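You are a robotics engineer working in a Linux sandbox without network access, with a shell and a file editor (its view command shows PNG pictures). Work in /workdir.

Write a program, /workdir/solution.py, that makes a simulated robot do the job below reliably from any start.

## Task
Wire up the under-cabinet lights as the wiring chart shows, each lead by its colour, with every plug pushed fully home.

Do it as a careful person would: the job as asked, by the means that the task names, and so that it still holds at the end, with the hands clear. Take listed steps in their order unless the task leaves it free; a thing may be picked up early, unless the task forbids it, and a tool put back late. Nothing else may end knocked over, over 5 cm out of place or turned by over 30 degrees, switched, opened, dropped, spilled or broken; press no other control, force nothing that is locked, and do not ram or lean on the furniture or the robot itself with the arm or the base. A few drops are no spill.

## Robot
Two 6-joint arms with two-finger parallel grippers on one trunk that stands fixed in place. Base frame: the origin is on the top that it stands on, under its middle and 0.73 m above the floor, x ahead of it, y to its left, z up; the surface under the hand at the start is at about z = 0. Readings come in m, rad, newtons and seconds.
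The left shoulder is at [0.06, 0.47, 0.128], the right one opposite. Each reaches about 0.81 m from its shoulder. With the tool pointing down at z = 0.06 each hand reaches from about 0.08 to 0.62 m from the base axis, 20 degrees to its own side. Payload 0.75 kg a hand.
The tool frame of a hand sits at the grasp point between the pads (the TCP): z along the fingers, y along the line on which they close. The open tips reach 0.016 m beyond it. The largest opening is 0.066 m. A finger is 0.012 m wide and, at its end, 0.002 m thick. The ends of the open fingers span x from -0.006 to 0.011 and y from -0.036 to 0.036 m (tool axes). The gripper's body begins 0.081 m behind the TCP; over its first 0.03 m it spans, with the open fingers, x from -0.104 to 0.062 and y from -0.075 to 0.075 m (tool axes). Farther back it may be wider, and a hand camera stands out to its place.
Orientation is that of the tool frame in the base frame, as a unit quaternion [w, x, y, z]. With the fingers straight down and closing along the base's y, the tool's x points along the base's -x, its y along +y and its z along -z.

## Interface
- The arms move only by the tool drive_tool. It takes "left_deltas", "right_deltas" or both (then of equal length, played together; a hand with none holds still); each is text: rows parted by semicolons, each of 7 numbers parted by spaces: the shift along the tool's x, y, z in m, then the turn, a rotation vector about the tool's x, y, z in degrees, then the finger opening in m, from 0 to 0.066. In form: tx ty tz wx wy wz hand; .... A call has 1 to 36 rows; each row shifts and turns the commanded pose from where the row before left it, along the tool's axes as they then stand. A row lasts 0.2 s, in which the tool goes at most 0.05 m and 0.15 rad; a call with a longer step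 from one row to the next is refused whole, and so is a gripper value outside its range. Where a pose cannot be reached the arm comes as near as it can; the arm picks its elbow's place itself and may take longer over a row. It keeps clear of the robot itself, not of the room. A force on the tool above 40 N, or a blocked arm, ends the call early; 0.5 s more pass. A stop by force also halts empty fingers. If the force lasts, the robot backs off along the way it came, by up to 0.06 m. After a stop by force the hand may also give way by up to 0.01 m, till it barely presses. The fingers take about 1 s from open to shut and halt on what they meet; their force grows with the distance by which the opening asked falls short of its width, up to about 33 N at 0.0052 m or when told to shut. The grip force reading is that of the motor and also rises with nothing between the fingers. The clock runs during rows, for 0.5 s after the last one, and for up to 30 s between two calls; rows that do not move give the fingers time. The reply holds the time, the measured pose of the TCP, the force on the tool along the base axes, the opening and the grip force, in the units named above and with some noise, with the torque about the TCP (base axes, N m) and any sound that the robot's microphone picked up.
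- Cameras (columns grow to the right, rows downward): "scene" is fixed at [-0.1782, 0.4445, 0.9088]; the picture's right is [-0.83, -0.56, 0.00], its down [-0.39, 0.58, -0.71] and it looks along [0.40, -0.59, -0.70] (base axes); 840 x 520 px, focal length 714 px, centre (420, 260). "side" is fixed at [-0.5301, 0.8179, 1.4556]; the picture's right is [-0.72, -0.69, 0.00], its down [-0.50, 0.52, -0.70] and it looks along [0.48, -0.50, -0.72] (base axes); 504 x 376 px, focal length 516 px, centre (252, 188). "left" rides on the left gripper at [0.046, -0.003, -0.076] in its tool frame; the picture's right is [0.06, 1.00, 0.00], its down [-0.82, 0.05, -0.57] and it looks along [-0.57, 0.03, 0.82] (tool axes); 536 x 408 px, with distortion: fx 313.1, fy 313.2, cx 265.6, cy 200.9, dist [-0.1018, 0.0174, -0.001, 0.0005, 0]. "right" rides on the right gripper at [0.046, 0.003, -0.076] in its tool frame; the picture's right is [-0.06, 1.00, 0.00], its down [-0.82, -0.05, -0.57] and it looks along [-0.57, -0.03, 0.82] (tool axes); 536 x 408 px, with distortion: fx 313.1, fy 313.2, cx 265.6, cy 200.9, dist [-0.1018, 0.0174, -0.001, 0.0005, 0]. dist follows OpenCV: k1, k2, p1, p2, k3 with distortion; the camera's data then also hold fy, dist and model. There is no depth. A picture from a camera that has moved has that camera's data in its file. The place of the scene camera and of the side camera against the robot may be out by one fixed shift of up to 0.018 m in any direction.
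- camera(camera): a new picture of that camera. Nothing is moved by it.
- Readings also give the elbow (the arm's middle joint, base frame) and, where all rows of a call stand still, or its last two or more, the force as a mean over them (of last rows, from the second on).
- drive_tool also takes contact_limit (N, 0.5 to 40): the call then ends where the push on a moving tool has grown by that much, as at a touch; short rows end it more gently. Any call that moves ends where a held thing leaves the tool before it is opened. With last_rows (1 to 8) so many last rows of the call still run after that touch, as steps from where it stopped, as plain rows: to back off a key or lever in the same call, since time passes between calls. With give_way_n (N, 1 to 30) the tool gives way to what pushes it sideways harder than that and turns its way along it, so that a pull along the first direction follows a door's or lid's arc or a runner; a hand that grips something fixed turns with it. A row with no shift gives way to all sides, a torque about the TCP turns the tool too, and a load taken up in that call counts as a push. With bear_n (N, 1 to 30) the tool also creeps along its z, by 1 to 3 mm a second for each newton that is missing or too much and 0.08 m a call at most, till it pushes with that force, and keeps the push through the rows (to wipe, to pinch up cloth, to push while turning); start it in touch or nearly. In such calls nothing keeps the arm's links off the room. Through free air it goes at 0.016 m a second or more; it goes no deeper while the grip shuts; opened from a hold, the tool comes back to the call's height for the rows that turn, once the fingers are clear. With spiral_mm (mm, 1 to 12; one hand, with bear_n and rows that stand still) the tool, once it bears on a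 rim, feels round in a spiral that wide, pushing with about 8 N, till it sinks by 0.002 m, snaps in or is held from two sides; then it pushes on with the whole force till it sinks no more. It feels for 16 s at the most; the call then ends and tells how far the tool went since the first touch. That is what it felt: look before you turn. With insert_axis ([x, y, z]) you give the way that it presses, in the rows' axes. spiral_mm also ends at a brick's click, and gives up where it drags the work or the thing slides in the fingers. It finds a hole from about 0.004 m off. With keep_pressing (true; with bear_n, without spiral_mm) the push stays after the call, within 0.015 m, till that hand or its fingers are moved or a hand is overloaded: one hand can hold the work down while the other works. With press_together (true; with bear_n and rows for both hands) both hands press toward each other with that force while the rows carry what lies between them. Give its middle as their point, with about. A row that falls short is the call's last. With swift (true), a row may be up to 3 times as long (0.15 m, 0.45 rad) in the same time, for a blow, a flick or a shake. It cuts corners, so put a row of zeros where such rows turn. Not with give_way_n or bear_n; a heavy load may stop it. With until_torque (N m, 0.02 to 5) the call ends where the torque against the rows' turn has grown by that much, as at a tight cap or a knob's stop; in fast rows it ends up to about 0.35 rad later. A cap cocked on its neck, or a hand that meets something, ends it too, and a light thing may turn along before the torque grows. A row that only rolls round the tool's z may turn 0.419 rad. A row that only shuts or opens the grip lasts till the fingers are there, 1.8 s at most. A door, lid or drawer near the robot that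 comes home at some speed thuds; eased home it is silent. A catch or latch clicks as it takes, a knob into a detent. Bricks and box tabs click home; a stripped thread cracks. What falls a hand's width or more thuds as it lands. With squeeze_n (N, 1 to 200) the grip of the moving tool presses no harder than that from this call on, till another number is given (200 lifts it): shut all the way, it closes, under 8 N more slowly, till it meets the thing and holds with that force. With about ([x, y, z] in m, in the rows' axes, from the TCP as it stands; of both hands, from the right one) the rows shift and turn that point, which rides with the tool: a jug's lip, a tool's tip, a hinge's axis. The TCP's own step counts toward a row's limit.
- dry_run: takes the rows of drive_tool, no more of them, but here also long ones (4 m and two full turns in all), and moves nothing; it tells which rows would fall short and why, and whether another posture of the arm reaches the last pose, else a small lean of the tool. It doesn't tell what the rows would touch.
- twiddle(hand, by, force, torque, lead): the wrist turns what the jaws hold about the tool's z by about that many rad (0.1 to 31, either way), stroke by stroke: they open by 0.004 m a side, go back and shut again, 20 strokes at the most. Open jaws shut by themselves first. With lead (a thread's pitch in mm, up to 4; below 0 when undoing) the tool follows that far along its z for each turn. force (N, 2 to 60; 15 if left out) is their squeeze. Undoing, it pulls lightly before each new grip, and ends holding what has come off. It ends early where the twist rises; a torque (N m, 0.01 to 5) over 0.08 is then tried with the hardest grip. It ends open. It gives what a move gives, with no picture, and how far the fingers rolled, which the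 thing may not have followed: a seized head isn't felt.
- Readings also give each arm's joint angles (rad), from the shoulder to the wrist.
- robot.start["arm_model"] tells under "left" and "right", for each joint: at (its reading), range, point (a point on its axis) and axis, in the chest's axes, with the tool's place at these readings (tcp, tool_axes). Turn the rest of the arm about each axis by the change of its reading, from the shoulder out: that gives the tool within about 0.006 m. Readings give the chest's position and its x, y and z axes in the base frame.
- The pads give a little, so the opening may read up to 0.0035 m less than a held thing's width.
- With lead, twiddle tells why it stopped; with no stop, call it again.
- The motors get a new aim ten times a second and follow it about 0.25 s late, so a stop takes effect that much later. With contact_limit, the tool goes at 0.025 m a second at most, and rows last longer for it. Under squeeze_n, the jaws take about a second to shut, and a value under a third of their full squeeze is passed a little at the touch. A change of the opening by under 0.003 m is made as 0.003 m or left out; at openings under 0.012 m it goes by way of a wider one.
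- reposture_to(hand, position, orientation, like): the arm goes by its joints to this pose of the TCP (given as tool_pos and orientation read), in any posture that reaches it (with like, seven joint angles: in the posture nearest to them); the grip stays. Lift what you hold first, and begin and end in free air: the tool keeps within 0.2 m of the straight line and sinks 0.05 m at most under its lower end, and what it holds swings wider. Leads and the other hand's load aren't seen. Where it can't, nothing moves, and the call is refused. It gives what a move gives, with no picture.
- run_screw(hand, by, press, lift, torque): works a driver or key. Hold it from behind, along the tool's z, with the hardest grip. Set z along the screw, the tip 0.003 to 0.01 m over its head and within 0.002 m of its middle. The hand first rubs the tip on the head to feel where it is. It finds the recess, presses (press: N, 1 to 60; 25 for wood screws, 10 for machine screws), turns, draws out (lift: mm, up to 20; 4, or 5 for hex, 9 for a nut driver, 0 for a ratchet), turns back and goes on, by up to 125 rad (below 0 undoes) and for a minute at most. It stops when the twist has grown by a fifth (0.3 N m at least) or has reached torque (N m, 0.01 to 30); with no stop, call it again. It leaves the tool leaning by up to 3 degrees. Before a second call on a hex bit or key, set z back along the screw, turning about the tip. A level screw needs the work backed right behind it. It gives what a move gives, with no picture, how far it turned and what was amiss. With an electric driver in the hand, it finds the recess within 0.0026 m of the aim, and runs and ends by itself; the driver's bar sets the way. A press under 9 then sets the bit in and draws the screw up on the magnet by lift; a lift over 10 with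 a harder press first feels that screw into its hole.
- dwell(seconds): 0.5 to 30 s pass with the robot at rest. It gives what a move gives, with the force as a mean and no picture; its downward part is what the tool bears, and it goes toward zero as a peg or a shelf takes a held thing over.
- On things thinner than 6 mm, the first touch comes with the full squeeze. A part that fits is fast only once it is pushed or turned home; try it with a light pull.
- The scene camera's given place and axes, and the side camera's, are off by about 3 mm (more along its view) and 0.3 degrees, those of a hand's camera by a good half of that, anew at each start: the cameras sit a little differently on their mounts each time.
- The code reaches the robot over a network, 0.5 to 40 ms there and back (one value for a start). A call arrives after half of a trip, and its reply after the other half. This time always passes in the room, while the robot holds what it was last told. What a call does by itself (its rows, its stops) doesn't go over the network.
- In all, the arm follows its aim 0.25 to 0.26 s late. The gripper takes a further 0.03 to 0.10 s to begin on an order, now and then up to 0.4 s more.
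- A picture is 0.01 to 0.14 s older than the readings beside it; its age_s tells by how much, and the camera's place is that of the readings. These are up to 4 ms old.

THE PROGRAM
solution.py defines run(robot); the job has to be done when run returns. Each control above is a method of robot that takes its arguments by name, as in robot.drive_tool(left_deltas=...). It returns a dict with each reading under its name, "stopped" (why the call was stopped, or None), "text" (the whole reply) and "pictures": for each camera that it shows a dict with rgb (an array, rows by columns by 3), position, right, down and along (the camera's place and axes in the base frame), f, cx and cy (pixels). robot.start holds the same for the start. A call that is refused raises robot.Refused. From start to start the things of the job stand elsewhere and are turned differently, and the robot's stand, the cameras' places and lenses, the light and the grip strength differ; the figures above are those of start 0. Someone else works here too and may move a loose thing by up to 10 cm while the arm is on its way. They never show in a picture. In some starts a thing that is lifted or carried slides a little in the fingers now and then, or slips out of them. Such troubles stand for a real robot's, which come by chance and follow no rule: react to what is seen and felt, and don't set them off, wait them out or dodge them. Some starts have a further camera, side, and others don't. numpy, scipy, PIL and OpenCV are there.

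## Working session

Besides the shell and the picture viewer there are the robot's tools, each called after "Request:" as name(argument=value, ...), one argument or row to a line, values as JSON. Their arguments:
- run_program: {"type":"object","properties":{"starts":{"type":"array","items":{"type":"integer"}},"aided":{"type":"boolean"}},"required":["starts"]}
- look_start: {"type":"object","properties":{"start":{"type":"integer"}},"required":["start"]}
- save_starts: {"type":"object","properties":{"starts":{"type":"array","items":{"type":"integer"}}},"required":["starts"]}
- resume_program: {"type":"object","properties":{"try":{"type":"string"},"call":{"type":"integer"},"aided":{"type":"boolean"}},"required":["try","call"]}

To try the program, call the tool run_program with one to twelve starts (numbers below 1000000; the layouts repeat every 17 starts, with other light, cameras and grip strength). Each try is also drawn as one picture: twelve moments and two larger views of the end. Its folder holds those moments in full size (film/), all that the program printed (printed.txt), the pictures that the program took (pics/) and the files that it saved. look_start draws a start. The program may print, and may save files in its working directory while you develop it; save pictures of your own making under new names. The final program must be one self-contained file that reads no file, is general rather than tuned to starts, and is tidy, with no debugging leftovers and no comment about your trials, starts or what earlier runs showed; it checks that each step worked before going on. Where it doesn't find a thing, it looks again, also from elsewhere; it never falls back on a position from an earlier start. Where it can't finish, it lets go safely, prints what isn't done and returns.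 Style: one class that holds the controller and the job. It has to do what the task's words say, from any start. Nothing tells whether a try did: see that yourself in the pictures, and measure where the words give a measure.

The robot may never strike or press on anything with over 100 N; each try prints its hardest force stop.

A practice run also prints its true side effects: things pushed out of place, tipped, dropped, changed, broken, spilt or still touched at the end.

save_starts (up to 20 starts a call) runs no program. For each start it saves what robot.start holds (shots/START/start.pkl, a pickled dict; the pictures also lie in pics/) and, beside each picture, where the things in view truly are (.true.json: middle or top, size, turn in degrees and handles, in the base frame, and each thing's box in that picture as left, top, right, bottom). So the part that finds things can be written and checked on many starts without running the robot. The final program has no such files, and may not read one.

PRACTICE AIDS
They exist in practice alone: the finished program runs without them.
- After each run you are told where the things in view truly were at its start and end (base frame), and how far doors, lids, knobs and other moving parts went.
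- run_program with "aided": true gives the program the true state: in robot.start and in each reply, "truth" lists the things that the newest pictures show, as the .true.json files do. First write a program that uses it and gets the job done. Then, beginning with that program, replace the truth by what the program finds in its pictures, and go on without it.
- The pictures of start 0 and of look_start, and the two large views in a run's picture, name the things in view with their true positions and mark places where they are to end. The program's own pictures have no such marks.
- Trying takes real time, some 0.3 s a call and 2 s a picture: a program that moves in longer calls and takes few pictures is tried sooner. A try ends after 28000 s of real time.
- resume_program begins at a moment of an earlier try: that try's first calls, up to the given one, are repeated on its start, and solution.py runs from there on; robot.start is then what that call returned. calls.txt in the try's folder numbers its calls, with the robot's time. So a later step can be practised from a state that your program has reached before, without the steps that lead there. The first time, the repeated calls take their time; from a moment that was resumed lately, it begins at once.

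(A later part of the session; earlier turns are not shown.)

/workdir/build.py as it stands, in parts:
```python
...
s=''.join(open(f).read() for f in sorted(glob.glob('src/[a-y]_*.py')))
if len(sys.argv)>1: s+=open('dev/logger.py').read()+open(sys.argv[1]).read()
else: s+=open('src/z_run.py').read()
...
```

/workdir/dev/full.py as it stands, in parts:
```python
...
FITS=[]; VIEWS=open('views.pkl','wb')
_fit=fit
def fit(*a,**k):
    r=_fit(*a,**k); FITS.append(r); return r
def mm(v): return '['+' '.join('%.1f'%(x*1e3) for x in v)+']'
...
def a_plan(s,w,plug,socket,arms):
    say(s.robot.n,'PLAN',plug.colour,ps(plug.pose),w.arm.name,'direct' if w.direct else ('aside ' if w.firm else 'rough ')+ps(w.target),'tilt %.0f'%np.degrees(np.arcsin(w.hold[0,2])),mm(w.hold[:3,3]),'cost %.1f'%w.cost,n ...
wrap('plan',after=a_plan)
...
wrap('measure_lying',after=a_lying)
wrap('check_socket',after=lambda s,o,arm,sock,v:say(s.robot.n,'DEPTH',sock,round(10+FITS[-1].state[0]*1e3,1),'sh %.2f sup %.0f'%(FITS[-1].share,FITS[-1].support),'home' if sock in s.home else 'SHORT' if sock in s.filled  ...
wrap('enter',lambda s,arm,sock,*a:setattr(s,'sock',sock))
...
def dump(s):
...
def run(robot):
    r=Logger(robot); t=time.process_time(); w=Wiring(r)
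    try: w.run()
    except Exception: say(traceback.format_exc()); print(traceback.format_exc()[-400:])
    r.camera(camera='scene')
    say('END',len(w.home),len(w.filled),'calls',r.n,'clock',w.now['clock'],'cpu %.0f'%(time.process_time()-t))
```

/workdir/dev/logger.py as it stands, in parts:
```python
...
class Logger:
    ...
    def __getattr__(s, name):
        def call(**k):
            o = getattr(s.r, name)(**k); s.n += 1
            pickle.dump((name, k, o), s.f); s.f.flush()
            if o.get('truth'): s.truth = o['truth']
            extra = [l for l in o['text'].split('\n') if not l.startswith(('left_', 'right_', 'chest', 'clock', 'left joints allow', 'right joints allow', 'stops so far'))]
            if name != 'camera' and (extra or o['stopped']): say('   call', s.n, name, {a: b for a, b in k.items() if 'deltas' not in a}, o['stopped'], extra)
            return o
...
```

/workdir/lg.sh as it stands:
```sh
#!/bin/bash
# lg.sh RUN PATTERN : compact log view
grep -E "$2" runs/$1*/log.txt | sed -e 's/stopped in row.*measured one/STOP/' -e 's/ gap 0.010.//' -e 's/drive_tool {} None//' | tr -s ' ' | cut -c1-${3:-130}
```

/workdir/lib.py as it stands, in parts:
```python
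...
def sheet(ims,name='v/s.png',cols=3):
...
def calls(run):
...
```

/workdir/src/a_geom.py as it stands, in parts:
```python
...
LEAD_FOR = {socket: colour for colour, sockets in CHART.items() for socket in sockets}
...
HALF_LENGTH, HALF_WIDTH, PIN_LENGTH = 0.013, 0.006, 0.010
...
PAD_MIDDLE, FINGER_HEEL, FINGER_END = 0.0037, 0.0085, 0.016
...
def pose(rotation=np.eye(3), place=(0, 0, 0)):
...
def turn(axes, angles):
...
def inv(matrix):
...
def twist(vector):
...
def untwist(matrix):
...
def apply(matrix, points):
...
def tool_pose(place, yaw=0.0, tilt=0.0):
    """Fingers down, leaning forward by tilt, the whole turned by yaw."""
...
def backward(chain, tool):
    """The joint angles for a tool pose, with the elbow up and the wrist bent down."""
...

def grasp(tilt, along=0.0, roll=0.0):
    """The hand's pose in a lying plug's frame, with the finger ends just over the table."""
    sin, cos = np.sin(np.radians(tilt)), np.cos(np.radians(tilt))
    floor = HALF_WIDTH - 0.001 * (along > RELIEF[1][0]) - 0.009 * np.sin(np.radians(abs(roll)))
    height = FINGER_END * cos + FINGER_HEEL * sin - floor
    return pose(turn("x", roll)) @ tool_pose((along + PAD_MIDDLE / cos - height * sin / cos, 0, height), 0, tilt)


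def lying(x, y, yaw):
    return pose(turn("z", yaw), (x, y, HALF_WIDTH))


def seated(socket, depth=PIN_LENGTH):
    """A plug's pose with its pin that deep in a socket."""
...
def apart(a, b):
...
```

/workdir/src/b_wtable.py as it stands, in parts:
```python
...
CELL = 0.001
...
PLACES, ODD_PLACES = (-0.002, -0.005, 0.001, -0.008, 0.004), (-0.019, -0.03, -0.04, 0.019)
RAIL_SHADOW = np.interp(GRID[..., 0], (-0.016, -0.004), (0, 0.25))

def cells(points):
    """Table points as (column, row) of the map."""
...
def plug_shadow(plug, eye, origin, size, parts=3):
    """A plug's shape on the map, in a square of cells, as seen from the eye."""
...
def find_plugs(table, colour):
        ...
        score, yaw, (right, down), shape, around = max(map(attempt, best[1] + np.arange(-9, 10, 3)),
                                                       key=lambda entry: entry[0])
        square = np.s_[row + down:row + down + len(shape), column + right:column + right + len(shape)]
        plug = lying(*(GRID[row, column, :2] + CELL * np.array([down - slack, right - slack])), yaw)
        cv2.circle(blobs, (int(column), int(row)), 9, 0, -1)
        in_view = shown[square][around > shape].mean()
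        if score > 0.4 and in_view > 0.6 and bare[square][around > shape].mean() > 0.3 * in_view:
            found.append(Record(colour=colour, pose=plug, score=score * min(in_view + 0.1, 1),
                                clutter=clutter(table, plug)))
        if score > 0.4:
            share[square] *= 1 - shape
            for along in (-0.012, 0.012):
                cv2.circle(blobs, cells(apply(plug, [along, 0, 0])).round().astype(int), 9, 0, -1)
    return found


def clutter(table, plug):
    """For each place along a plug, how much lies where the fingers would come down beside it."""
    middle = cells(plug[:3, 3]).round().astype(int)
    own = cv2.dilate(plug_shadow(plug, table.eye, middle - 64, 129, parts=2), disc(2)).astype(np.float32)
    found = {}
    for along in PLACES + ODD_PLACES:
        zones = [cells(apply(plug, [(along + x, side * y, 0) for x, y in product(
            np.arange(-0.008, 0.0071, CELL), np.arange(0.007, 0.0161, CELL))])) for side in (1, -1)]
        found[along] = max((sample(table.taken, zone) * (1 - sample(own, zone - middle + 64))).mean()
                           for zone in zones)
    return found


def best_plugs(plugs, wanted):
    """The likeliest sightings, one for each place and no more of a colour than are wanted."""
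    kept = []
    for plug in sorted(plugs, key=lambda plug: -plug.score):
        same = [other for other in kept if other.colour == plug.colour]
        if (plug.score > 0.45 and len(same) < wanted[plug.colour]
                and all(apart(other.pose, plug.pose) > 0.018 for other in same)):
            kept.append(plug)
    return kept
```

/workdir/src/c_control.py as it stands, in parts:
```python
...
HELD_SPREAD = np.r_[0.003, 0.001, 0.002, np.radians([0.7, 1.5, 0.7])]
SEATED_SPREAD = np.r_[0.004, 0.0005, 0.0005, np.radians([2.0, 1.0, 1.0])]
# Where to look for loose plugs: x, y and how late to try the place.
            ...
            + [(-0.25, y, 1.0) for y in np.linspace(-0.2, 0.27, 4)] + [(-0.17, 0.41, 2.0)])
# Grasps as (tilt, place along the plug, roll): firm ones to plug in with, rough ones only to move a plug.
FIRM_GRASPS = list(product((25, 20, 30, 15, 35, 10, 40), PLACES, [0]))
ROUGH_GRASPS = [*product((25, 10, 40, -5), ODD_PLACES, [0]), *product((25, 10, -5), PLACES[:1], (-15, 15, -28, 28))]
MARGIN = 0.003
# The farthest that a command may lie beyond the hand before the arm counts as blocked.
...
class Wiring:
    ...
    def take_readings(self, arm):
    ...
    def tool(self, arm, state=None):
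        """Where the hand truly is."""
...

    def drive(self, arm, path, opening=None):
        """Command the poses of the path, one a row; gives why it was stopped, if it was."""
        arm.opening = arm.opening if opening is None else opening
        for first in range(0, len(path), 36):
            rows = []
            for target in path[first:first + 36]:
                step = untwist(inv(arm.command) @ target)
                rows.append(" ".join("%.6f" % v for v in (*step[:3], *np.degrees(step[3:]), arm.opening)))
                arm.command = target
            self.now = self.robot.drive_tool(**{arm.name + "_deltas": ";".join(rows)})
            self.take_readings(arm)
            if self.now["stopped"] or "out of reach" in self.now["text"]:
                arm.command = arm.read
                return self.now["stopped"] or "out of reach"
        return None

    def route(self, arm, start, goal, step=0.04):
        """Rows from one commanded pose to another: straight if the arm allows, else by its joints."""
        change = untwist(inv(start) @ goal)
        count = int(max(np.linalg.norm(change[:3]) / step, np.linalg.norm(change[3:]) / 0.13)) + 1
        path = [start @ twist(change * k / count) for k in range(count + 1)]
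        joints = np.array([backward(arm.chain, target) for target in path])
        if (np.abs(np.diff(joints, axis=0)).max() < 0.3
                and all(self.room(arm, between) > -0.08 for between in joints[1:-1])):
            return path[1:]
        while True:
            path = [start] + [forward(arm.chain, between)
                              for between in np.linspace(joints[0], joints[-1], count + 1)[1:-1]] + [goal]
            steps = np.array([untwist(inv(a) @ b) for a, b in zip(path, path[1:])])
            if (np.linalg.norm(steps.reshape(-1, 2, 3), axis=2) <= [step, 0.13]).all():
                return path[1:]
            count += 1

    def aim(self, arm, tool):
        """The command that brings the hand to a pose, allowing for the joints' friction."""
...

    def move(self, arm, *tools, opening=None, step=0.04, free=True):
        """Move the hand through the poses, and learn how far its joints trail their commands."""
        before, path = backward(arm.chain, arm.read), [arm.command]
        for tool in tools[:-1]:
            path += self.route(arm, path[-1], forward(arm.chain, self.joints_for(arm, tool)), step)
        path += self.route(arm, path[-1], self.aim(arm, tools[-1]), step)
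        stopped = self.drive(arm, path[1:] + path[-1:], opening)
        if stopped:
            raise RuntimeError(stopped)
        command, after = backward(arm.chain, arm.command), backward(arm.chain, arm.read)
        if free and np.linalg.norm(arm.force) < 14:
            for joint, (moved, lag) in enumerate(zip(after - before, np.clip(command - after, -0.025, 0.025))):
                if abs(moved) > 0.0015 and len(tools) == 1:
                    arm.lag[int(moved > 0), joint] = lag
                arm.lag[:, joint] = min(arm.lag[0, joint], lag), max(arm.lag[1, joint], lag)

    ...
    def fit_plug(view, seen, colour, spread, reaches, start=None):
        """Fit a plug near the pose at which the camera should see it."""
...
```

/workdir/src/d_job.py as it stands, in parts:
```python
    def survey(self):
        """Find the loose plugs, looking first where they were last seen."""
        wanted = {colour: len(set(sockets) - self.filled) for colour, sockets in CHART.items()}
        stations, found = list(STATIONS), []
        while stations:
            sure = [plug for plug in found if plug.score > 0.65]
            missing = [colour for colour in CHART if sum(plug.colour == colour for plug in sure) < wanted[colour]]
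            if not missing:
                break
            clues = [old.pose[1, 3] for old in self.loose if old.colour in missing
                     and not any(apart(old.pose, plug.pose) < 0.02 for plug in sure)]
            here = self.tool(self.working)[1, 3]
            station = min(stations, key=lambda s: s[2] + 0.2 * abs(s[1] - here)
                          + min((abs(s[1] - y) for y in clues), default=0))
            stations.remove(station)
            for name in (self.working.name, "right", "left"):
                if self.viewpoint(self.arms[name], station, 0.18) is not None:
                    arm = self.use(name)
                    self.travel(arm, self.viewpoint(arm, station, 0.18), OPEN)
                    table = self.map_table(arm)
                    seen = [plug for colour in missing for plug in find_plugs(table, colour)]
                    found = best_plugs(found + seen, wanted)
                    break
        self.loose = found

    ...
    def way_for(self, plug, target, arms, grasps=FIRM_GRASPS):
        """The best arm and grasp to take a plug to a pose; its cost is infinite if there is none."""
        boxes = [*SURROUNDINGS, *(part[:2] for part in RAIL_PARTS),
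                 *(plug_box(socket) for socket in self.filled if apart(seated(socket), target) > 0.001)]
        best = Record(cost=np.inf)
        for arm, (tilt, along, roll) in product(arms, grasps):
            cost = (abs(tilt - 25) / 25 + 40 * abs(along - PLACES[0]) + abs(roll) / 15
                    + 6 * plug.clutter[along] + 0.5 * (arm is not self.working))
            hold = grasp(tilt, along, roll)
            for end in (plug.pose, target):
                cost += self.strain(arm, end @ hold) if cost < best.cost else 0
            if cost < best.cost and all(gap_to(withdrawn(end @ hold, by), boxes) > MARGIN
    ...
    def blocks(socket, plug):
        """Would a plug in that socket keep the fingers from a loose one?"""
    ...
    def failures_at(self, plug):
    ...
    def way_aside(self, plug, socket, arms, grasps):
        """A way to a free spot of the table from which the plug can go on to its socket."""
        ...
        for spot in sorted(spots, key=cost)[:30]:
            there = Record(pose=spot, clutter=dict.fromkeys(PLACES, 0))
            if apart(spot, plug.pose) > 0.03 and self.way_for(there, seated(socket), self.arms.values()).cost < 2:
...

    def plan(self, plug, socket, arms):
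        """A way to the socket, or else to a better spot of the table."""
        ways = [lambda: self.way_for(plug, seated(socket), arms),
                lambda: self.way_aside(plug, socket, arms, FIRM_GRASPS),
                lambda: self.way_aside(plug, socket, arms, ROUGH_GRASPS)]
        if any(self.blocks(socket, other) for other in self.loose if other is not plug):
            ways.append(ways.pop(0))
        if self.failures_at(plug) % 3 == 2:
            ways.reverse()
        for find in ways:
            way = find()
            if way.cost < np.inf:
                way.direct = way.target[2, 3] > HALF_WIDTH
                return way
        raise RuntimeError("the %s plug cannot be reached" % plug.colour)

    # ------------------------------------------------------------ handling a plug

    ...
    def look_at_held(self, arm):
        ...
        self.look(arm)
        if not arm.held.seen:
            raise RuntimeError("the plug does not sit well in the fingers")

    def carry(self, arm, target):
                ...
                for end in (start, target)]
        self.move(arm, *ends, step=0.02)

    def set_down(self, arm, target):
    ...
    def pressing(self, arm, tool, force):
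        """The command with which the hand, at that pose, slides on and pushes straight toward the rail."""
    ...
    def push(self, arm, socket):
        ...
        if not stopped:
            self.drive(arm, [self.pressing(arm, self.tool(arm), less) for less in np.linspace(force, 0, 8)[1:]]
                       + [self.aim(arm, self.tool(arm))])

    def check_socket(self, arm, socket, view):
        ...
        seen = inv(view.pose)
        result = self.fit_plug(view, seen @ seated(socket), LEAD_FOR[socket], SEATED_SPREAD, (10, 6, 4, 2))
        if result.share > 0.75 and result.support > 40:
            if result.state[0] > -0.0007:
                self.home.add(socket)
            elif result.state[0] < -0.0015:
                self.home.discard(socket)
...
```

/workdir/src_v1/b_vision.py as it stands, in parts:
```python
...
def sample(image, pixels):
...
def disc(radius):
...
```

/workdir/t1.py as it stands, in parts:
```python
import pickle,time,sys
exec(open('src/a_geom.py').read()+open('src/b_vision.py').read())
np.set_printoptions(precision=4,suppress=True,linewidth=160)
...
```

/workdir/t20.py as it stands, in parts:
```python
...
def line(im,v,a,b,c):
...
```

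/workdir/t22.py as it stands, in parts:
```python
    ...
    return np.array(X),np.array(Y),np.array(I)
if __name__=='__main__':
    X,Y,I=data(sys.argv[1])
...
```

View /workdir/v/s2.png

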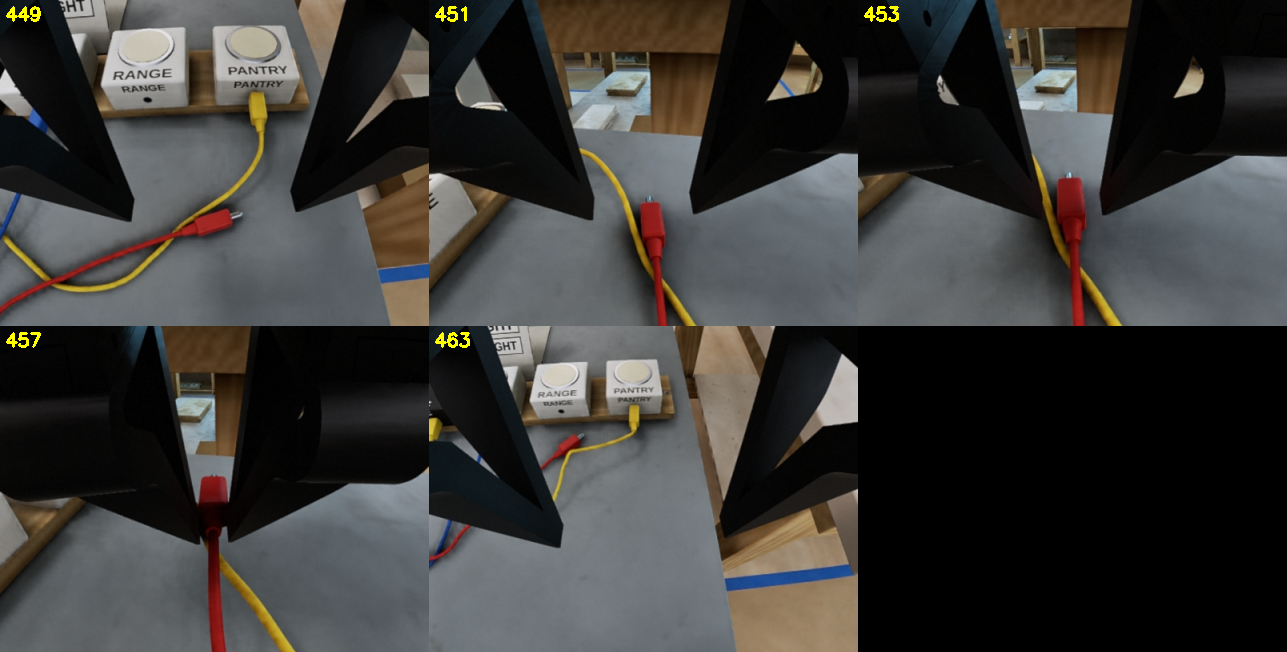

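```bash
cd /workdir && python3 - <<'E'
p='src/a_geom.py'; s=open(p).read()
a=s.index('def grasp('); b=s.index('def lying(')
s=s[:a]+'''def grasp(tilt, along, roll=0.0, clearance=0.001):
    """The hand's pose in a lying plug's frame, with the finger ends that far over the table."""
    sin, cos = np.sin(np.radians(tilt)), np.cos(np.radians(tilt))
    height = clearance - HALF_WIDTH + FINGER_END * cos + FINGER_HEEL * sin + 0.009 * np.sin(np.radians(abs(roll)))
    return pose(turn("x", roll)) @ tool_pose((along + PAD_MIDDLE / cos - height * sin / cos, 0, height), 0, tilt)


'''+s[b:]
open(p,'w').write(s)

p='src/b_wtable.py'; s=open(p).read()
a=s.index('def clutter('); b=s.index('def best_plugs(')
s=s[:a]+'''def clutter(table, plug, colour):
    """For each place along a plug, how much lies beside it and across it where the fingers would close."""
    origin = cells(plug[:3, 3]).round().astype(int) - 64
    own = cv2.dilate(plug_shadow(plug, table.eye, origin, 129, parts=2), disc(2)).astype(np.float32)
    foreign = np.maximum(table.taken - table.leads[colour], 0)

    def zone(along, first, last):
        return cells(apply(plug, [(along + x, y, 0) for x, y in product(
            np.arange(-0.009, 0.0081, CELL), np.linspace(first, last, 10))]))

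    def beside(along, side):
        points = zone(along, side * 0.007, side * 0.016)
        return (sample(table.taken, points) * (1 - sample(own, points - origin))).mean()

    return {along: (max(beside(along, 1), beside(along, -1)), sample(foreign, zone(along, -0.005, 0.005)).mean())
            for along in PLACES + ODD_PLACES}


'''+s[b:]
s=s.replace("clutter=clutter(table, plug))","clutter=clutter(table, plug, colour))")
s=s.replace('''RAIL_SHADOW =''','''NO_CLUTTER = dict.fromkeys(PLACES, (0, 0))
RAIL_SHADOW =''')
open(p,'w').write(s)

p='src/c_control.py'; s=open(p).read()
a=s.index('# Grasps as'); b=s.index('MARGIN =')
s=s[:a]+'''# Grasps as (tilt, place along the plug, roll, clearance): firm ones to plug in with, low or clear
# of a cable on the table, and rough ones that only move a plug.
LOW, HIGH = 0.001, 0.0045
FIRM_GRASPS = list(product((25, 20, 30, 15, 35, 10, 40), PLACES, [0], (LOW, HIGH)))
ROUGH_GRASPS = [*product((25, 10, 40, -5), ODD_PLACES, [0], [0]),
                *product((25, 10, -5), PLACES[:1], (-15, 15, -28, 28), [LOW])]
'''+s[b:]
a=s.index('    def drive('); b=s.index('    def route(')
s=s[:a]+'''    def drive(self, arm, path, opening=None, **limits):
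        """Command the poses of the path, one a row; gives why it was stopped, if it was."""
        arm.opening = arm.opening if opening is None else opening
        path = [row for start, goal in zip([arm.command] + path, path) for row in self.route(arm, start, goal, 0.048)]
        for first in range(0, len(path), 36):
            rows = []
            for target in path[first:first + 36]:
                step = untwist(inv(arm.command) @ target)
                rows.append(" ".join("%.6f" % v for v in (*step[:3], *np.degrees(step[3:]), arm.opening)))
                arm.command = target
            self.now = self.robot.drive_tool(**{arm.name + "_deltas": ";".join(rows)}, **limits)
            self.take_readings(arm)
            if self.now["stopped"] or "out of reach" in self.now["text"]:
                arm.command = arm.read
                return self.now["stopped"] or "out of reach"
        return None

'''+s[b:]
s=s.replace('''        path = [start @ twist(change * k / count) for k in range(count + 1)]
''','''        if count == 1:
            return [goal]
        path = [start @ twist(change * k / count) for k in range(count + 1)]
''')
s=s.replace("def move(self, arm, *tools, opening=None, step=0.04, free=True):","def move(self, arm, *tools, opening=None, step=0.04, free=True, **limits):")
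s=s.replace("stopped = self.drive(arm, path[1:] + path[-1:], opening)","stopped = self.drive(arm, path[1:] + path[-1:], opening, **limits)")
s=s.replace("SEATED_SPREAD = np.r_[0.004, 0.0005, 0.0005, np.radians([2.0, 1.0, 1.0])]","SEATED_SPREAD = np.r_[0.004, 0.001, 0.0005, np.radians([2.0, 1.5, 3.0])]\n# The pull on a carried plug that shows its cable to be caught, in N.\nSNAG = 20")
open(p,'w').write(s)

p='src/d_job.py'; s=open(p).read()
s=s.replace("dict.fromkeys(PLACES, 0)","NO_CLUTTER")
s=s.replace('''            sure = [plug for plug in found if plug.score > 0.65]
''','''            sure = [plug for plug in found if plug.score > 0.65 or not self.failures_at(plug)
                    and any(old.colour == plug.colour and apart(old.pose, plug.pose) < 0.006 for old in self.loose)]
''')
a=s.index('        for arm, (tilt, along, roll) in'); b=s.index('            for end in (plug.pose, target):')
s=s[:a]+'''        for arm, (tilt, along, roll, clearance) in product(arms, grasps):
            beside, across = plug.clutter[along]
            cost = (abs(tilt - 25) / 25 + 40 * abs(along - PLACES[0]) + abs(roll) / 15 + 12 * across
                    + (0.6 + 3 * beside if clearance == HIGH else 12 * beside) + 0.5 * (arm is not self.working))
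            hold = grasp(tilt, along, roll, clearance)
'''+s[b:]
a=s.index('    def plan('); b=s.index('    # ------------------------------------------------------------ handling')
s=s[:a]+'''    def plan(self, plug, socket, arms):
        """A way to the socket, or to a better spot of the table where that is the safer step."""
        way = self.way_for(plug, seated(socket), arms)
        way.direct = True
        way.cost += 10 * any(self.blocks(socket, other) for other in self.loose if other is not plug)
        retry = 5 * (self.failures_at(plug) % 3 == 2)
        way.cost += retry
        for grasps, extra in ((FIRM_GRASPS, 1.5 + retry), (ROUGH_GRASPS, 1.5)):
            if way.cost > 2.5:
                aside = self.way_aside(plug, socket, arms, grasps)
                aside.cost, aside.direct = aside.cost + extra, False
                way = min(way, aside, key=lambda each: each.cost)
        if way.cost == np.inf:
            raise RuntimeError("the %s plug cannot be reached" % plug.colour)
        return way

'''+s[b:]
s=s.replace('''        self.move(arm, *ends, step=0.02)
''','''        self.move(arm, *ends, step=0.02, contact_limit=SNAG)
''')
s=s.replace('''        if not arm.held.seen:
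            raise''','''        if not arm.held.seen or abs(apply(inv(arm.held.pose), [PAD_MIDDLE, 0, 0.01])[0]) > 0.011:
            raise''')
s=s.replace('''            self.drive(arm, [self.pressing(arm, self.tool(arm), less) for less in np.linspace(force, 0, 8)[1:]]
                       + [self.aim(arm, self.tool(arm))])''','''            self.drive(arm, [self.pressing(arm, self.tool(arm), less) for less in np.linspace(force, -2, 8)[1:]])''')
s=s.replace('''        result = self.fit_plug(view, seen @ seated(socket), LEAD_FOR[socket], SEATED_SPREAD, (10, 6, 4, 2))
        if result.share''','''        result = max((self.fit_plug(view, seen @ seated(socket), LEAD_FOR[socket], SEATED_SPREAD, (6, 4, 2),
                                    np.r_[short, np.zeros(5)]) for short in (0, -0.003, -0.006)),
                     key=lambda each: each.support)
        if result.share''')
s=s.replace("elif result.state[0] < -0.0015:","elif result.state[0] < -0.002:")
open(p,'w').write(s)

p='dev/full.py'; s=open(p).read()
s=s.replace("np.round(list(plug.clutter.values()),2))","' '.join('%.0f/%.0f'%(100*a,100*b) for a,b in plug.clutter.values()))")
s=s.replace("round(10+FITS[-1].state[0]*1e3,1),'sh %.2f sup %.0f'%(FITS[-1].share,FITS[-1].support)","(lambda f:'%.1f sh %.2f sup %.0f'%(10+f.state[0]*1e3,f.share,f.support))(max(FITS[-3:],key=lambda f:f.support))")
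s=s.replace("r=_fit(*a,**k); FITS.append(r)","r=_fit(*a,**k); FITS.append(r); del FITS[:-20]")
s=s.replace("print(traceback.format_exc()[-400:])","print(traceback.format_exc()[-200:])")
open(p,'w').write(s)
p='dev/logger.py'; s=open(p).read()
s=s.replace("pickle.dump((name, k, o), s.f)","pickle.dump((name, k, o), s.f)")
open(p,'w').write(s)
E
python3 build.py dev/full.py; du -sh runs/007_start0 runs/007_start0/pics runs/007_start0/calls.pkl; df -h /workdir | tail -1
```

```text
245M	runs/007_start0
/dev/vda        252G  3.8G   78G   5% /
```

Request:
run_program(
  starts=[1,5,3],
  aided=true,
)

```text
start 1: the program ran to its end; ended at 1955 s after 1551 calls; force stops 0; side effects: none; picture: runs/008_start1/film.png
truly, at the start (base frame, m): black lead middle [0.25, -0.155, 0.003]; black plug middle [0.298, -0.09, 0.006], turned -55.0 degrees; black plug middle [0.328, -0.133, 0.006], turned -55.0 degrees; white lead middle [0.301, 0.067, 0.003]; white plug middle [0.381, 0.06, 0.006], turned -114.0 degrees; white plug middle [0.36, 0.012, 0.006], turned -114.0 degrees; red lead middle [0.285, -0.456, 0.002]; red plug middle [0.389, -0.412, 0.006], turned -80.0 degrees; red plug middle [0.398, -0.463, 0.006], turned -80.0 degrees; blue lead middle [0.309, -0.111, 0.005]; blue plug middle [0.418, -0.083, 0.006], turned -93.0 degrees; blue plug middle [0.415, -0.135, 0.006], turned -93.0 degrees; yellow lead middle [0.215, -0.306, 0.002]; yellow plug middle [0.326, -0.325, 0.006], turned -113.0 degrees; yellow plug middle [0.305, -0.373, 0.006], turned -113.0 degrees; hot water header middle [0.409, 0.527, 0.026], turned -90.0 degrees
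truly, at the end (base frame, m): black lead middle [0.388, 0.018, 0.021]; black plug middle [0.441, 0.044, 0.026], turned -88.0 degrees; black plug middle [0.441, -0.03, 0.026], turned -91.0 degrees; white lead middle [0.34, -0.101, 0.01]; white plug middle [0.368, -0.026, 0.006], turned -83.0 degrees; white plug middle [0.441, -0.132, 0.026], turned -89.0 degrees; red lead middle [0.351, -0.297, 0.015]; red plug middle [0.441, -0.172, 0.026], turned -89.0 degrees; red plug middle [0.441, -0.417, 0.026], turned -91.0 degrees; blue lead middle [0.364, -0.298, 0.015]; blue plug middle [0.441, -0.212, 0.026], turned -89.0 degrees; blue plug middle [0.441, -0.325, 0.026], turned -91.0 degrees; yellow lead middle [0.354, -0.38, 0.019]; yellow plug middle [0.441, -0.252, 0.026], turned -89.0 degrees; yellow plug middle [0.44, -0.509, 0.027], turned -90.0 degrees; blue handled valve middle [0.314, 0.3, 0.03], turned -102.0 degrees
Trying again: the plug does not sit well in the fingers
Trying again: the pin does not find the socket 'dimmer out'
Trying again: the pin does not find the socket 'dimmer out'
Trying again: out of reach
Trying again: the white plug cannot be reached
Trying again: the white plug cannot be reached
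Trying again: the white plug cannot be reached
Trying again: the white plug cannot be reached
Trying again: the white plug cannot be reached
Trying again: the white plug cannot be reached
Trying again: the white plug cannot be reached
Trying again: the white plug cannot be reached
Trying again: the white plug cannot be reached
Trying again: the white plug cannot be reached
Trying again: the white plug is not under the hand
Trying again: the white plug is not under the hand
Trying again: the pin does not find the socket 'dimmer out'
Trying again: the pin does not find the socket 'dimmer out'
Trying again: the pin does not find the socket 'dimmer out'

start 5: the program ran to its end; ended at 1503 s after 1097 calls; force stops 1, the hardest at 57 N; side effects: none; picture: runs/008_start5/film.png
truly, at the start (base frame, m): black lead middle [0.274, -0.059, 0.003]; black plug middle [0.349, -0.088, 0.006], turned -130.0 degrees; black plug middle [0.316, -0.128, 0.006], turned -130.0 degrees; white lead middle [0.303, 0.092, 0.003]; white plug middle [0.381, 0.115, 0.006], turned -92.0 degrees; white plug middle [0.379, 0.063, 0.006], turned -92.0 degrees; red lead middle [0.278, -0.453, 0.002]; red plug middle [0.386, -0.42, 0.006], turned -86.0 degrees; red plug middle [0.389, -0.472, 0.006], turned -86.0 degrees; blue lead middle [0.269, -0.163, 0.002]; blue plug middle [0.379, -0.186, 0.006], turned -115.0 degrees; blue plug middle [0.357, -0.233, 0.006], turned -115.0 degrees; yellow lead middle [0.301, -0.321, 0.002]; yellow plug middle [0.406, -0.279, 0.006], turned -81.0 degrees; yellow plug middle [0.413, -0.33, 0.006], turned -81.0 degrees; hot water header middle [0.409, 0.527, 0.026], turned -90.0 degrees
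truly, at the end (base frame, m): black lead middle [0.347, 0.023, 0.014]; black plug middle [0.347, 0.051, 0.011], turned -80.0 degrees; black plug middle [0.44, -0.03, 0.026], turned -90.0 degrees; white lead middle [0.365, -0.101, 0.015]; white plug middle [0.44, -0.07, 0.026], turned -90.0 degrees; white plug middle [0.441, -0.132, 0.026], turned -90.0 degrees; red lead middle [0.349, -0.35, 0.015]; red plug middle [0.415, -0.336, 0.006], turned -115.0 degrees; red plug middle [0.44, -0.416, 0.027], turned -93.0 degrees; blue lead middle [0.342, -0.305, 0.012]; blue plug middle [0.44, -0.213, 0.026], turned -88.0 degrees; blue plug middle [0.426, -0.319, 0.006], turned -98.0 degrees; yellow lead middle [0.358, -0.375, 0.013]; yellow plug middle [0.441, -0.252, 0.026], turned -89.0 degrees; yellow plug middle [0.44, -0.509, 0.027], turned -91.0 degrees; blue handled valve middle [0.314, 0.3, 0.03], turned -102.0 degrees
Trying again: the plug does not sit well in the fingers
Trying again: stopped in row 9 (right hand): the force on the tool changed by as much as was asked; the commanded pose now lies on the row's line, as far along as the tool got
Trying again: the plug does not sit well in the fingers
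Trying again: the plug does not sit well in the fingers
Trying again: the yellow plug is not under the hand
Trying again: stopped in row 9 (right hand): the force on the tool changed by as much as was asked; the commanded pose now lies on the row's line, as far along as the tool got
Trying again: the yellow plug is not under the hand
Trying again: the plug does not sit well in the fingers
Trying again: the plug does not sit well in the fingers
Trying again: stopped in row 8 (right hand): the force on the tool changed by as much as was asked; the commanded pose now lies on the row's line, as far along as the tool got
Trying again: the black plug is not under the hand
Trying again: the black plug is not under the hand
Trying again: the black plug is not under the hand
Trying again: the black plug is not under the hand
Trying again: the black plug is not under the hand
Trying again: stopped in row 4 (right hand): the force on the tool passed its limit at 57 N (the readings are from after the stop); the commanded pose is now the measured one
Trying again: stopped in row 8 (right hand): the force on the tool changed by as much as was asked; the commanded pose now lies on the row's line, as far along as the tool got

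start 3: the program ran to its end; ended at 664 s after 490 calls; force stops 0; side effects: none; picture: runs/008_start3/film.png
truly, at the start (base frame, m): black lead middle [0.325, 0.018, 0.003]; black plug middle [0.401, 0.045, 0.006], turned -89.0 degrees; black plug middle [0.402, -0.007, 0.006], turned -89.0 degrees; white lead middle [0.347, 0.132, 0.003]; white plug middle [0.427, 0.145, 0.006], turned -99.0 degrees; white plug middle [0.418, 0.094, 0.006], turned -99.0 degrees; red lead middle [0.294, -0.458, 0.002]; red plug middle [0.405, -0.438, 0.006], turned -93.0 degrees; red plug middle [0.403, -0.49, 0.006], turned -93.0 degrees; blue lead middle [0.279, -0.25, 0.002]; blue plug middle [0.355, -0.167, 0.006], turned -56.0 degrees; blue plug middle [0.384, -0.21, 0.006], turned -56.0 degrees; yellow lead middle [0.287, -0.351, 0.002]; yellow plug middle [0.371, -0.276, 0.006], turned -62.0 degrees; yellow plug middle [0.396, -0.321, 0.006], turned -62.0 degrees; copper hammer arrester middle [0.465, 0.349, 0.05], turned -90.0 degrees
truly, at the end (base frame, m): black lead middle [0.366, 0.056, 0.015]; black plug middle [0.44, 0.095, 0.026], turned -90.0 degrees; black plug middle [0.441, 0.02, 0.026], turned -90.0 degrees; white lead middle [0.413, -0.083, 0.014]; white plug middle [0.44, -0.02, 0.026], turned -89.0 degrees; white plug middle [0.441, -0.082, 0.025], turned -90.0 degrees; red lead middle [0.35, -0.245, 0.016]; red plug middle [0.441, -0.122, 0.026], turned -90.0 degrees; red plug middle [0.44, -0.367, 0.026], turned -90.0 degrees; blue lead middle [0.334, -0.22, 0.012]; blue plug middle [0.441, -0.162, 0.026], turned -90.0 degrees; blue plug middle [0.441, -0.275, 0.026], turned -90.0 degrees; yellow lead middle [0.355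, -0.33, 0.011]; yellow plug middle [0.441, -0.202, 0.026], turned -90.0 degrees; yellow plug middle [0.441, -0.459, 0.025], turned -91.0 degrees; blue handled valve middle [0.314, 0.35, 0.03], turned -102.0 degrees
Trying again: the black plug is no longer where it was
Trying again: the plug does not sit well in the fingers
Trying again: the black plug is not under the hand
```

```bash
cd /workdir && ./lg.sh 008_start1 "PUSHED|TROUBLE|PRESS|call .* (stop|\[')|PLAN" 150 | grep -v snap | awk '{k=$2$3; if(k=="PLAN"$3 && last==k) next; last=k; print}' | head -60
```

```text
18 PLAN blue (-35,149,-3) right direct tilt 25 [-4.0 0.0 13.1] cost 0.0 0/0 0/0 0/0 0/0 0/0 0/0 0/0 0/0 1/1
73 PUSHED splitter B True
84 PLAN blue (-44,96,36) right direct tilt 20 [-2.8 0.0 12.9] cost 0.2 0/0 0/0 0/0 0/0 0/0 0/0 0/0 0/0 0/2
107 PUSHED sink light True
132 PLAN red (-56,-231,9) right direct tilt 15 [-1.6 0.0 12.7] cost 0.6 0/0 0/0 0/0 0/0 0/0 0/0 0/0 0/0 0/3
159 PUSHED range light True
174 PLAN red (-48,-171,-12) right direct tilt 15 [-1.6 0.0 12.7] cost 0.4 0/0 0/0 1/0 0/0 2/0 0/0 0/0 0/0 1/0
189 TROUBLE in pick the plug does not sit well in the fingers
210 PLAN red (-61,-150,3) right direct tilt 15 [-1.6 0.0 12.7] cost 0.5 0/0 0/0 0/0 0/0 0/0 0/0 0/0 0/0 0/7
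255 PUSHED splitter A True
288 PLAN white (-94,244,-24) right direct tilt 25 [-4.0 0.0 13.1] cost 0.0 0/0 0/0 0/0 0/0 0/0 0/0 0/0 0/0 0/0
321 PUSHED splitter in True
354 PLAN white (-94,220,42) right direct tilt 25 [-4.0 0.0 13.1] cost 0.0 0/0 0/0 0/0 0/0 0/0 0/0 0/0 0/0 0/0
434 TROUBLE in enter the pin does not find the socket 'dimmer out'
470 PLAN white (-81,167,15) right direct tilt 25 [-4.0 0.0 13.1] cost 0.0 0/0 0/0 0/0 0/0 0/0 0/0 0/0 2/0 0/0
550 TROUBLE in enter the pin does not find the socket 'dimmer out'
586 PLAN black (-127,100,36) right direct tilt 20 [-2.8 0.0 12.9] cost 0.3 0/0 0/0 0/0 0/0 0/0 26/9 24/22 0/0 2/9
635 PUSHED dimmer in True
668 PLAN black (-61,156,-84) left direct tilt 25 [-4.0 0.0 13.1] cost 0.5 0/0 0/0 0/0 0/0 0/0 0/0 10/0 36/22 0/0
699 PUSHED supply out True
734 PLAN yellow (-141,-129,-21) right direct tilt 25 [-5.7 0.0 16.6] cost 2.1 50/0 50/0 49/0 53/0 46/0 80/1 65/1 32/0 59/20
799 PUSHED splitter C True
814 PLAN yellow (-131,-139,-54) right direct tilt 15 [-1.6 0.0 12.7] cost 0.7 2/0 2/0 3/0 1/0 4/0 3/0 38/0 63/13 3/1
841 PUSHED pantry light True
 call 855 ['right hand out of reach, approached as far as the arm can: row 18 (row 18: the arm is stretched; short by 0.021 m and 0.0 rad)']
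855 TROUBLE in move out of reach
867 TROUBLE in plan the white plug cannot be reached
897 TROUBLE in plan the white plug cannot be reached
927 TROUBLE in plan the white plug cannot be reached
957 TROUBLE in plan the white plug cannot be reached
987 TROUBLE in plan the white plug cannot be reached
1017 TROUBLE in plan the white plug cannot be reached
1047 TROUBLE in plan the white plug cannot be reached
1077 TROUBLE in plan the white plug cannot be reached
1107 PLAN white (-27,298,72) left rough (-90,260,0) tilt -5 [3.0 6.8 12.7] cost 9.3 35/0 26/0 45/0 17/0 53/0 31/1 13/9 0/5 39/0
1111 TROUBLE in plan the white plug cannot be reached
1143 PLAN white (-27,298,72) left rough (-90,260,0) tilt -5 [3.0 6.8 12.7] cost 9.0 33/0 23/0 42/0 14/0 51/0 29/2 12/8 0/4 42/0
1147 TROUBLE in plan the white plug cannot be reached
1179 PLAN white (-27,298,72) left rough (-90,260,0) tilt -5 [3.0 6.8 12.7] cost 9.2 34/0 25/0 43/0 16/0 52/0 33/1 12/9 0/6 38/0
1207 TROUBLE in pick the white plug is not under the hand
1209 PLAN white (-83,264,18) right direct tilt 25 [0.3 0.0 16.6] cost 1.6 41/0 44/0 34/0 43/0 25/0 20/1 0/0 18/0 21/26
1213 TROUBLE in pick the white plug is not under the hand
1215 PLAN white (-83,264,18) right rough (-90,220,0) tilt 25 [-31.6 0.0 12.1] cost 2.6 41/0 44/0 35/0 43/0 26/0 19/1 0/0 19/0 20/28
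1305 TROUBLE in enter the pin does not find the socket 'dimmer out'
1313 PLAN white (-83,163,-12) right direct tilt 25 [-4.0 0.0 13.1] cost 0.0 0/0 0/0 0/0 0/0 0/0 0/0 0/0 16/0 0/0
1409 TROUBLE in enter the pin does not find the socket 'dimmer out'
1417 PLAN white (-85,164,-9) right rough (-90,200,0) tilt 25 [-20.6 0.0 12.1] cost 2.2 0/0 0/0 0/0 0/0 0/0 0/0 0/0 17/0 0/0
1525 TROUBLE in enter the pin does not find the socket 'dimmer out'
1533 PLAN white (-85,165,-9) right rough (-90,200,0) tilt 25 [-20.6 0.0 12.1] cost 2.2 0/0 0/0 0/0 0/0 0/0 0/0 0/0 17/0 0/0
```

```bash
cd /workdir && cat > rg.sh <<'E'
#!/bin/bash
# rg.sh RUN a b : log lines in a call range
awk -v a=$2 -v b=$3 '$1>=a && $1<=b' runs/$1*/log.txt | sed -e 's/stopped in row.*measured one/STOP/' -e 's/ gap 0.010.//' -e 's/ sur [0-9.]*//' | tr -s ' ' | cut -c1-${4:-170}
E
chmod +x rg.sh; ./rg.sh 008_start1 357 385; python3 t16.py 008_start1 | grep -E "^(3[67]|2[0-4]|[3-6][0-9] )" | head -24
```

```text
357 move r to [-109.8 206.2 55.3] err [2.1 -4.0 -4.9] F [-2.5 -6. 1. ] gap 0.0401
358 look r 1 sh 0.74 sup 79 so 1
358 lying (-96,220,45) [-1.7 0.1 1.6] [0.5 1.1 -0.2] sh 1.00 sup 130
359 move r to [-103.9 212.3 33.6] err [8.1 -6.4 -2.4] F [-5.6 -9. 6.1] gap 0.0240
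360 look r 1 sh 0.49 sup 54 so 1
360 lying (-93,223,45) [4.2 -0.0 1.2] [0.9 0.9 0.4] sh 1.00 sup 84
361 move r to [-100.9 215.2 33.6] err [1.2 -0.3 -2.2] F [-3.2 -5.2 1.8] gap 0.0240
362 look r 1 sh 0.45 sup 52 so 1
362 lying (-93,227,56) [3.1 2.2 0.3] [1.4 -0.2 10.8] sh 1.00 sup 126
363 move r to [-98.6 217.7 33.6] err [2.8 -1.3 -2.2] F [-1.1 -0.7 -0.4] gap 0.0240
364 look r 1 sh 0.60 sup 22 so 0
364 lying (-93,226,56) [-0.8 -0.1 1.5] [-0.1 1.1 0.1] sh 1.00 sup 130
365 move r to [-95.2 222.6 19.1] err [0.4 -3.1 0.6] F [-4.7 -7.4 1. ] gap 0.0240
367 move r to [-105.9 206.9 56.1] err [-0.2 -1.4 -10.7] F [ 5.9 9.3 -4. ]
368 look r 1 sh 0.80 sup 21 so 0 held [0.5 -0.1 -0.5] [0.1 -0.6 -0.2] sh 0.83 sup 101
369 move r to [-61.8 162.1 67.8] err [-0.4 -3.4 0.4] F [-5.3 -8.1 -0.6]
370 move r to [-49.8 162.1 38.8] err [2.8 -2.9 0.6] F [-4.2 -8.3 2. ]
371 look r 1 sh 1.00 sup 33 so 1 held [1.2 -0.1 -0.8] [-0.1 -0.4 0.4] sh 0.97 sup 123 tip [-16.3 -2.9 -0.0] ang [-0.8 -0.1 0.6]
372 move r to [-39.6 162.2 39.1] err [-0.5 1.2 -0.2] F [-6.7 -8.2 0.2]
373 look r 1 sh 0.78 sup 34 so 1 held [1.1 -0.1 -0.8] [-0.1 -0.4 0.3] sh 0.97 sup 123 tip [-9.2 1.2 -0.1] ang [-0.1 0.2 0.5]
374 move r to [-33.5 162.1 39.0] err [1.0 -0.0 -1.1] F [-4.5 -8.9 0.4]
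375 look r 1 sh 0.85 sup 35 so 1 held [1.0 -0.1 -0.7] [0.0 -0.4 0.3] sh 0.98 sup 126 tip [-2.5 0.4 -0.8] ang [-0.0 -0.2 0.5]
376 move r to [-24.3 162.2 38.9] err [-4.6 0.3 -0.1] F [ -9.8 -11.5 2. ]
377 look r 1 sh 0.92 sup 13 so 0 held [0.8 -0.1 -0.7] [-0.0 -0.6 0.2] sh 0.97 sup 124 tip [1.4 0.2 0.1] ang [-0.2 -0.1 -0.3]
378 move r to [-44.1 162.1 39.0] err [0.9 -2.3 -4.4] F [ 6.5 10.3 -3.1]
379 look r 1 sh 1.00 sup 30 so 1 held [0.8 -0.1 -0.7] [-0.1 -0.8 0.2] sh 0.97 sup 123 tip [-12.8 -2.8 -5.0] ang [-0.9 0.4 -0.6]
380 move r to [-39.0 162.1 39.0] err [-1.7 -0.8 -1.5] F [-1.9 -1.6 -4.9]
381 look r 1 sh 0.84 sup 34 so 1 held [1.0 -0.1 -0.8] [0.0 -0.4 0.3] sh 0.97 sup 123 tip [-10.2 -0.6 -2.2] ang [-0.1 0.6 0.0]
382 move r to [-33.4 162.2 39.0] err [-0.8 -1.2 2.2] F [-4.8 -8.3 0.7]
383 look r 1 sh 0.94 sup 14 so 0 held [1.0 -0.1 -0.7] [0.0 -0.3 0.3] sh 0.98 sup 126 tip [-3.4 -1.2 2.1] ang [0.3 0.2 -0.2]
384 move r to [-33.4 162.2 38.9] err [0.4 0.2 0.1] F [-5.3 -6.9 0.4]
385 look r 0 sh 0.88 sup 12 so 0 held [1.0 -0.1 -0.8] [0.0 -0.5 0.3] sh 0.98 sup 126 tip [-2.2 0.2 0.2] ang [0.3 -0.1 -0.2]
37 splitter B tip [-2.5  2.3  0.4] ypr [-0.2 -0.1  0. ] | true [0.427, -0.21, 0.027] 0.0 91 [0.02, 0.033]
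39 splitter B tip [-1.4  2.5  1.7] ypr [ 0.3 -0.   0.4] | true [0.429, -0.21, 0.028] 0.0 91 [0.022, 0.035]
41 splitter B tip [-2.9  0.3  0.7] ypr [ 0.2 -0.3  0.4] | true [0.427, -0.212, 0.027] 0.0 91 [0.021, 0.033]
43 splitter B tip [ 1.9 -1.3  0.9] ypr [ 0.1  0.3 -0.3] | true [0.432, -0.213, 0.027] 0.0 90 [0.021, 0.034]
49 splitter B tip [-3.7 -1.  -1. ] ypr [ 0.3  0.1 -0.6] | true [0.426, -0.213, 0.026] 0.0 91 [0.019, 0.032]
51 splitter B tip [-1.7  2.2  1.9] ypr [-0.1 -0.1  0.3] | true [0.428, -0.21, 0.028] 0.0 91 [0.022, 0.035]
53 splitter B tip [-1.3  2.4  2.2] ypr [-0.  -0.2  0.4] | true [0.429, -0.21, 0.029] 0.0 91 [0.022, 0.035]
55 splitter B tip [-1.4  2.3  2.1] ypr [ 0.3 -0.2  0.2] | true [0.429, -0.21, 0.029] 0.0 91 [0.022, 0.035]
57 splitter B tip [-1.5 -1.   1. ] ypr [-0.2 -0.4 -0.1] | true [0.429, -0.213, 0.028] 0.0 91 [0.021, 0.034]
59 splitter B tip [-2.2 -1.5  0.4] ypr [-0.2 -0.3 -0.1] | true [0.428, -0.214, 0.027] 0.0 91 [0.02, 0.033]
61 splitter B tip [ 1.4 -2.6 -2.8] ypr [ 0.2  0.5 -0.4] | true [0.432, -0.215, 0.024] 0.0 90 [0.018, 0.03]
67 splitter B tip [-4.2  0.8  0.7] ypr [-0.1  0.6  0. ] | true [0.426, -0.211, 0.027] 0.0 90 [0.021, 0.033]
69 splitter B tip [ 3.   0.  -0.4] ypr [-0.3  0.8  0.2] | true [0.434, -0.212, 0.026] -1.0 89 [0.02, 0.033]
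227 splitter A tip [-2.   0.5  1.9] ypr [ 0.1 -0.1  0.1] | true [0.428, -0.172, 0.029] 0.0 91 [0.023, 0.035]
229 splitter A tip [-2.7  1.5 -0.3] ypr [-0.  -0.3 -0.1] | true [0.427, -0.17, 0.027] 0.0 91 [0.02, 0.033]
231 splitter A tip [-2.4  2.5  0.2] ypr [ 0.1 -0.2  0.1] | true [0.427, -0.169, 0.027] 0.0 91 [0.02, 0.033]
233 splitter A tip [-1.9  1.3 -0.1] ypr [ 0.1 -0.1  0.1] | true [0.428, -0.171, 0.027] 0.0 91 [0.02, 0.033]
235 splitter A tip [-1.8 -0.7 -1.4] ypr [ 0.1 -0.  -0. ] | true [0.428, -0.173, 0.026] 0.0 91 [0.019, 0.032]
237 splitter A tip [-2.2 -1.1 -1.8] ypr [ 0.2  0.1 -0.1] | true [0.428, -0.173, 0.025] 0.0 91 [0.019, 0.031]
239 splitter A tip [ 2.2  0.2 -1. ] ypr [0.1 0.5 0. ] | true [0.433, -0.172, 0.026] 0.0 90 [0.02, 0.032]
245 splitter A tip [-3.5  0.7  0.4] ypr [0.1 0.1 0.2] | true [0.426, -0.171, 0.027] 0.0 91 [0.021, 0.034]
247 splitter A tip [ 2.5  0.1 -1.1] ypr [-0.4  0.3 -0.2] | true [0.433, -0.172, 0.026] -1.0 91 [0.02, 0.032]
249 splitter A tip [ 5.3 -0.1 -1. ] ypr [-0.1 -0.6 -0.2] | true [0.435, -0.172, 0.026] 0.0 91 [0.019, 0.032]
375 dimmer out tip [-2.5  0.4 -0.8] ypr [ 0.5 -0.2 -0. ] | true [0.429, -0.07, 0.025] 0.0 91 [0.019, 0.032]
```

```bash
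cd /workdir && cat > t25.py <<'E'
from lib import *
def track(run,name='right'):
    L=calls(run); w=Wiring(Record(start=L[0][2])); arm=w.arms[name]; out=[]; q0=backward(arm.chain,arm.read)
    for i,(n,k,o) in enumerate(L[1:],1):
        if n!='drive_tool' or name+'_deltas' not in k: continue
        C=[backward(arm.chain,arm.command)]
        for row in k[name+'_deltas'].split(';'):
            v=np.array(row.split(),float); arm.command=arm.command@twist(np.r_[v[:3],np.radians(v[3:6])]); C.append(backward(arm.chain,arm.command))
        w.now=o; w.take_readings(arm); bad=bool(o['stopped']) or 'out of reach' in o['text']
        if bad: arm.command=arm.read
        q=backward(arm.chain,arm.read); C=np.array(C)
        out.append(dict(i=i,q=q,c=C[-1],dq=q-q0,C=C,bad=bad,F=arm.force,T=arm.read,gap=arm.gap,chain=arm.chain)); q0=q
        if bad: break
    return out
if __name__=='__main__':
    T=track(sys.argv[1]); ims=[]
    T=[t for t in T if not t['bad'] and len(t['C'])!=13 and len(t['C'])!=8 and t['T'][2,3]>.03]
    for j in range(6):
        im=np.full((150,1300,3),255,np.uint8); cv2.line(im,(0,75),(1300,75),(200,200,200)); N=T[-1]['i']
        for t in T:
            last=t['C'][-2,j]-t['C'][-3,j]; d=t['dq'][j]
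            if abs(d)>.002 and last*d>0: cv2.circle(im,(t['i']*1300//N,int(75-(t['c'][j]-t['q'][j])*2500)),3 if abs(last)>.02 else 2,(200,0,0) if d>0 else (0,0,220),1 if abs(last)>.02 else -1)
        cv2.putText(im,'j%d +-30 mrad'%j,(5,15),0,.45,(0,0,0)); ims.append(im)
    sheet(ims,cols=1)
E
python3 t25.py 008_start1
```

```text
(no output)
```

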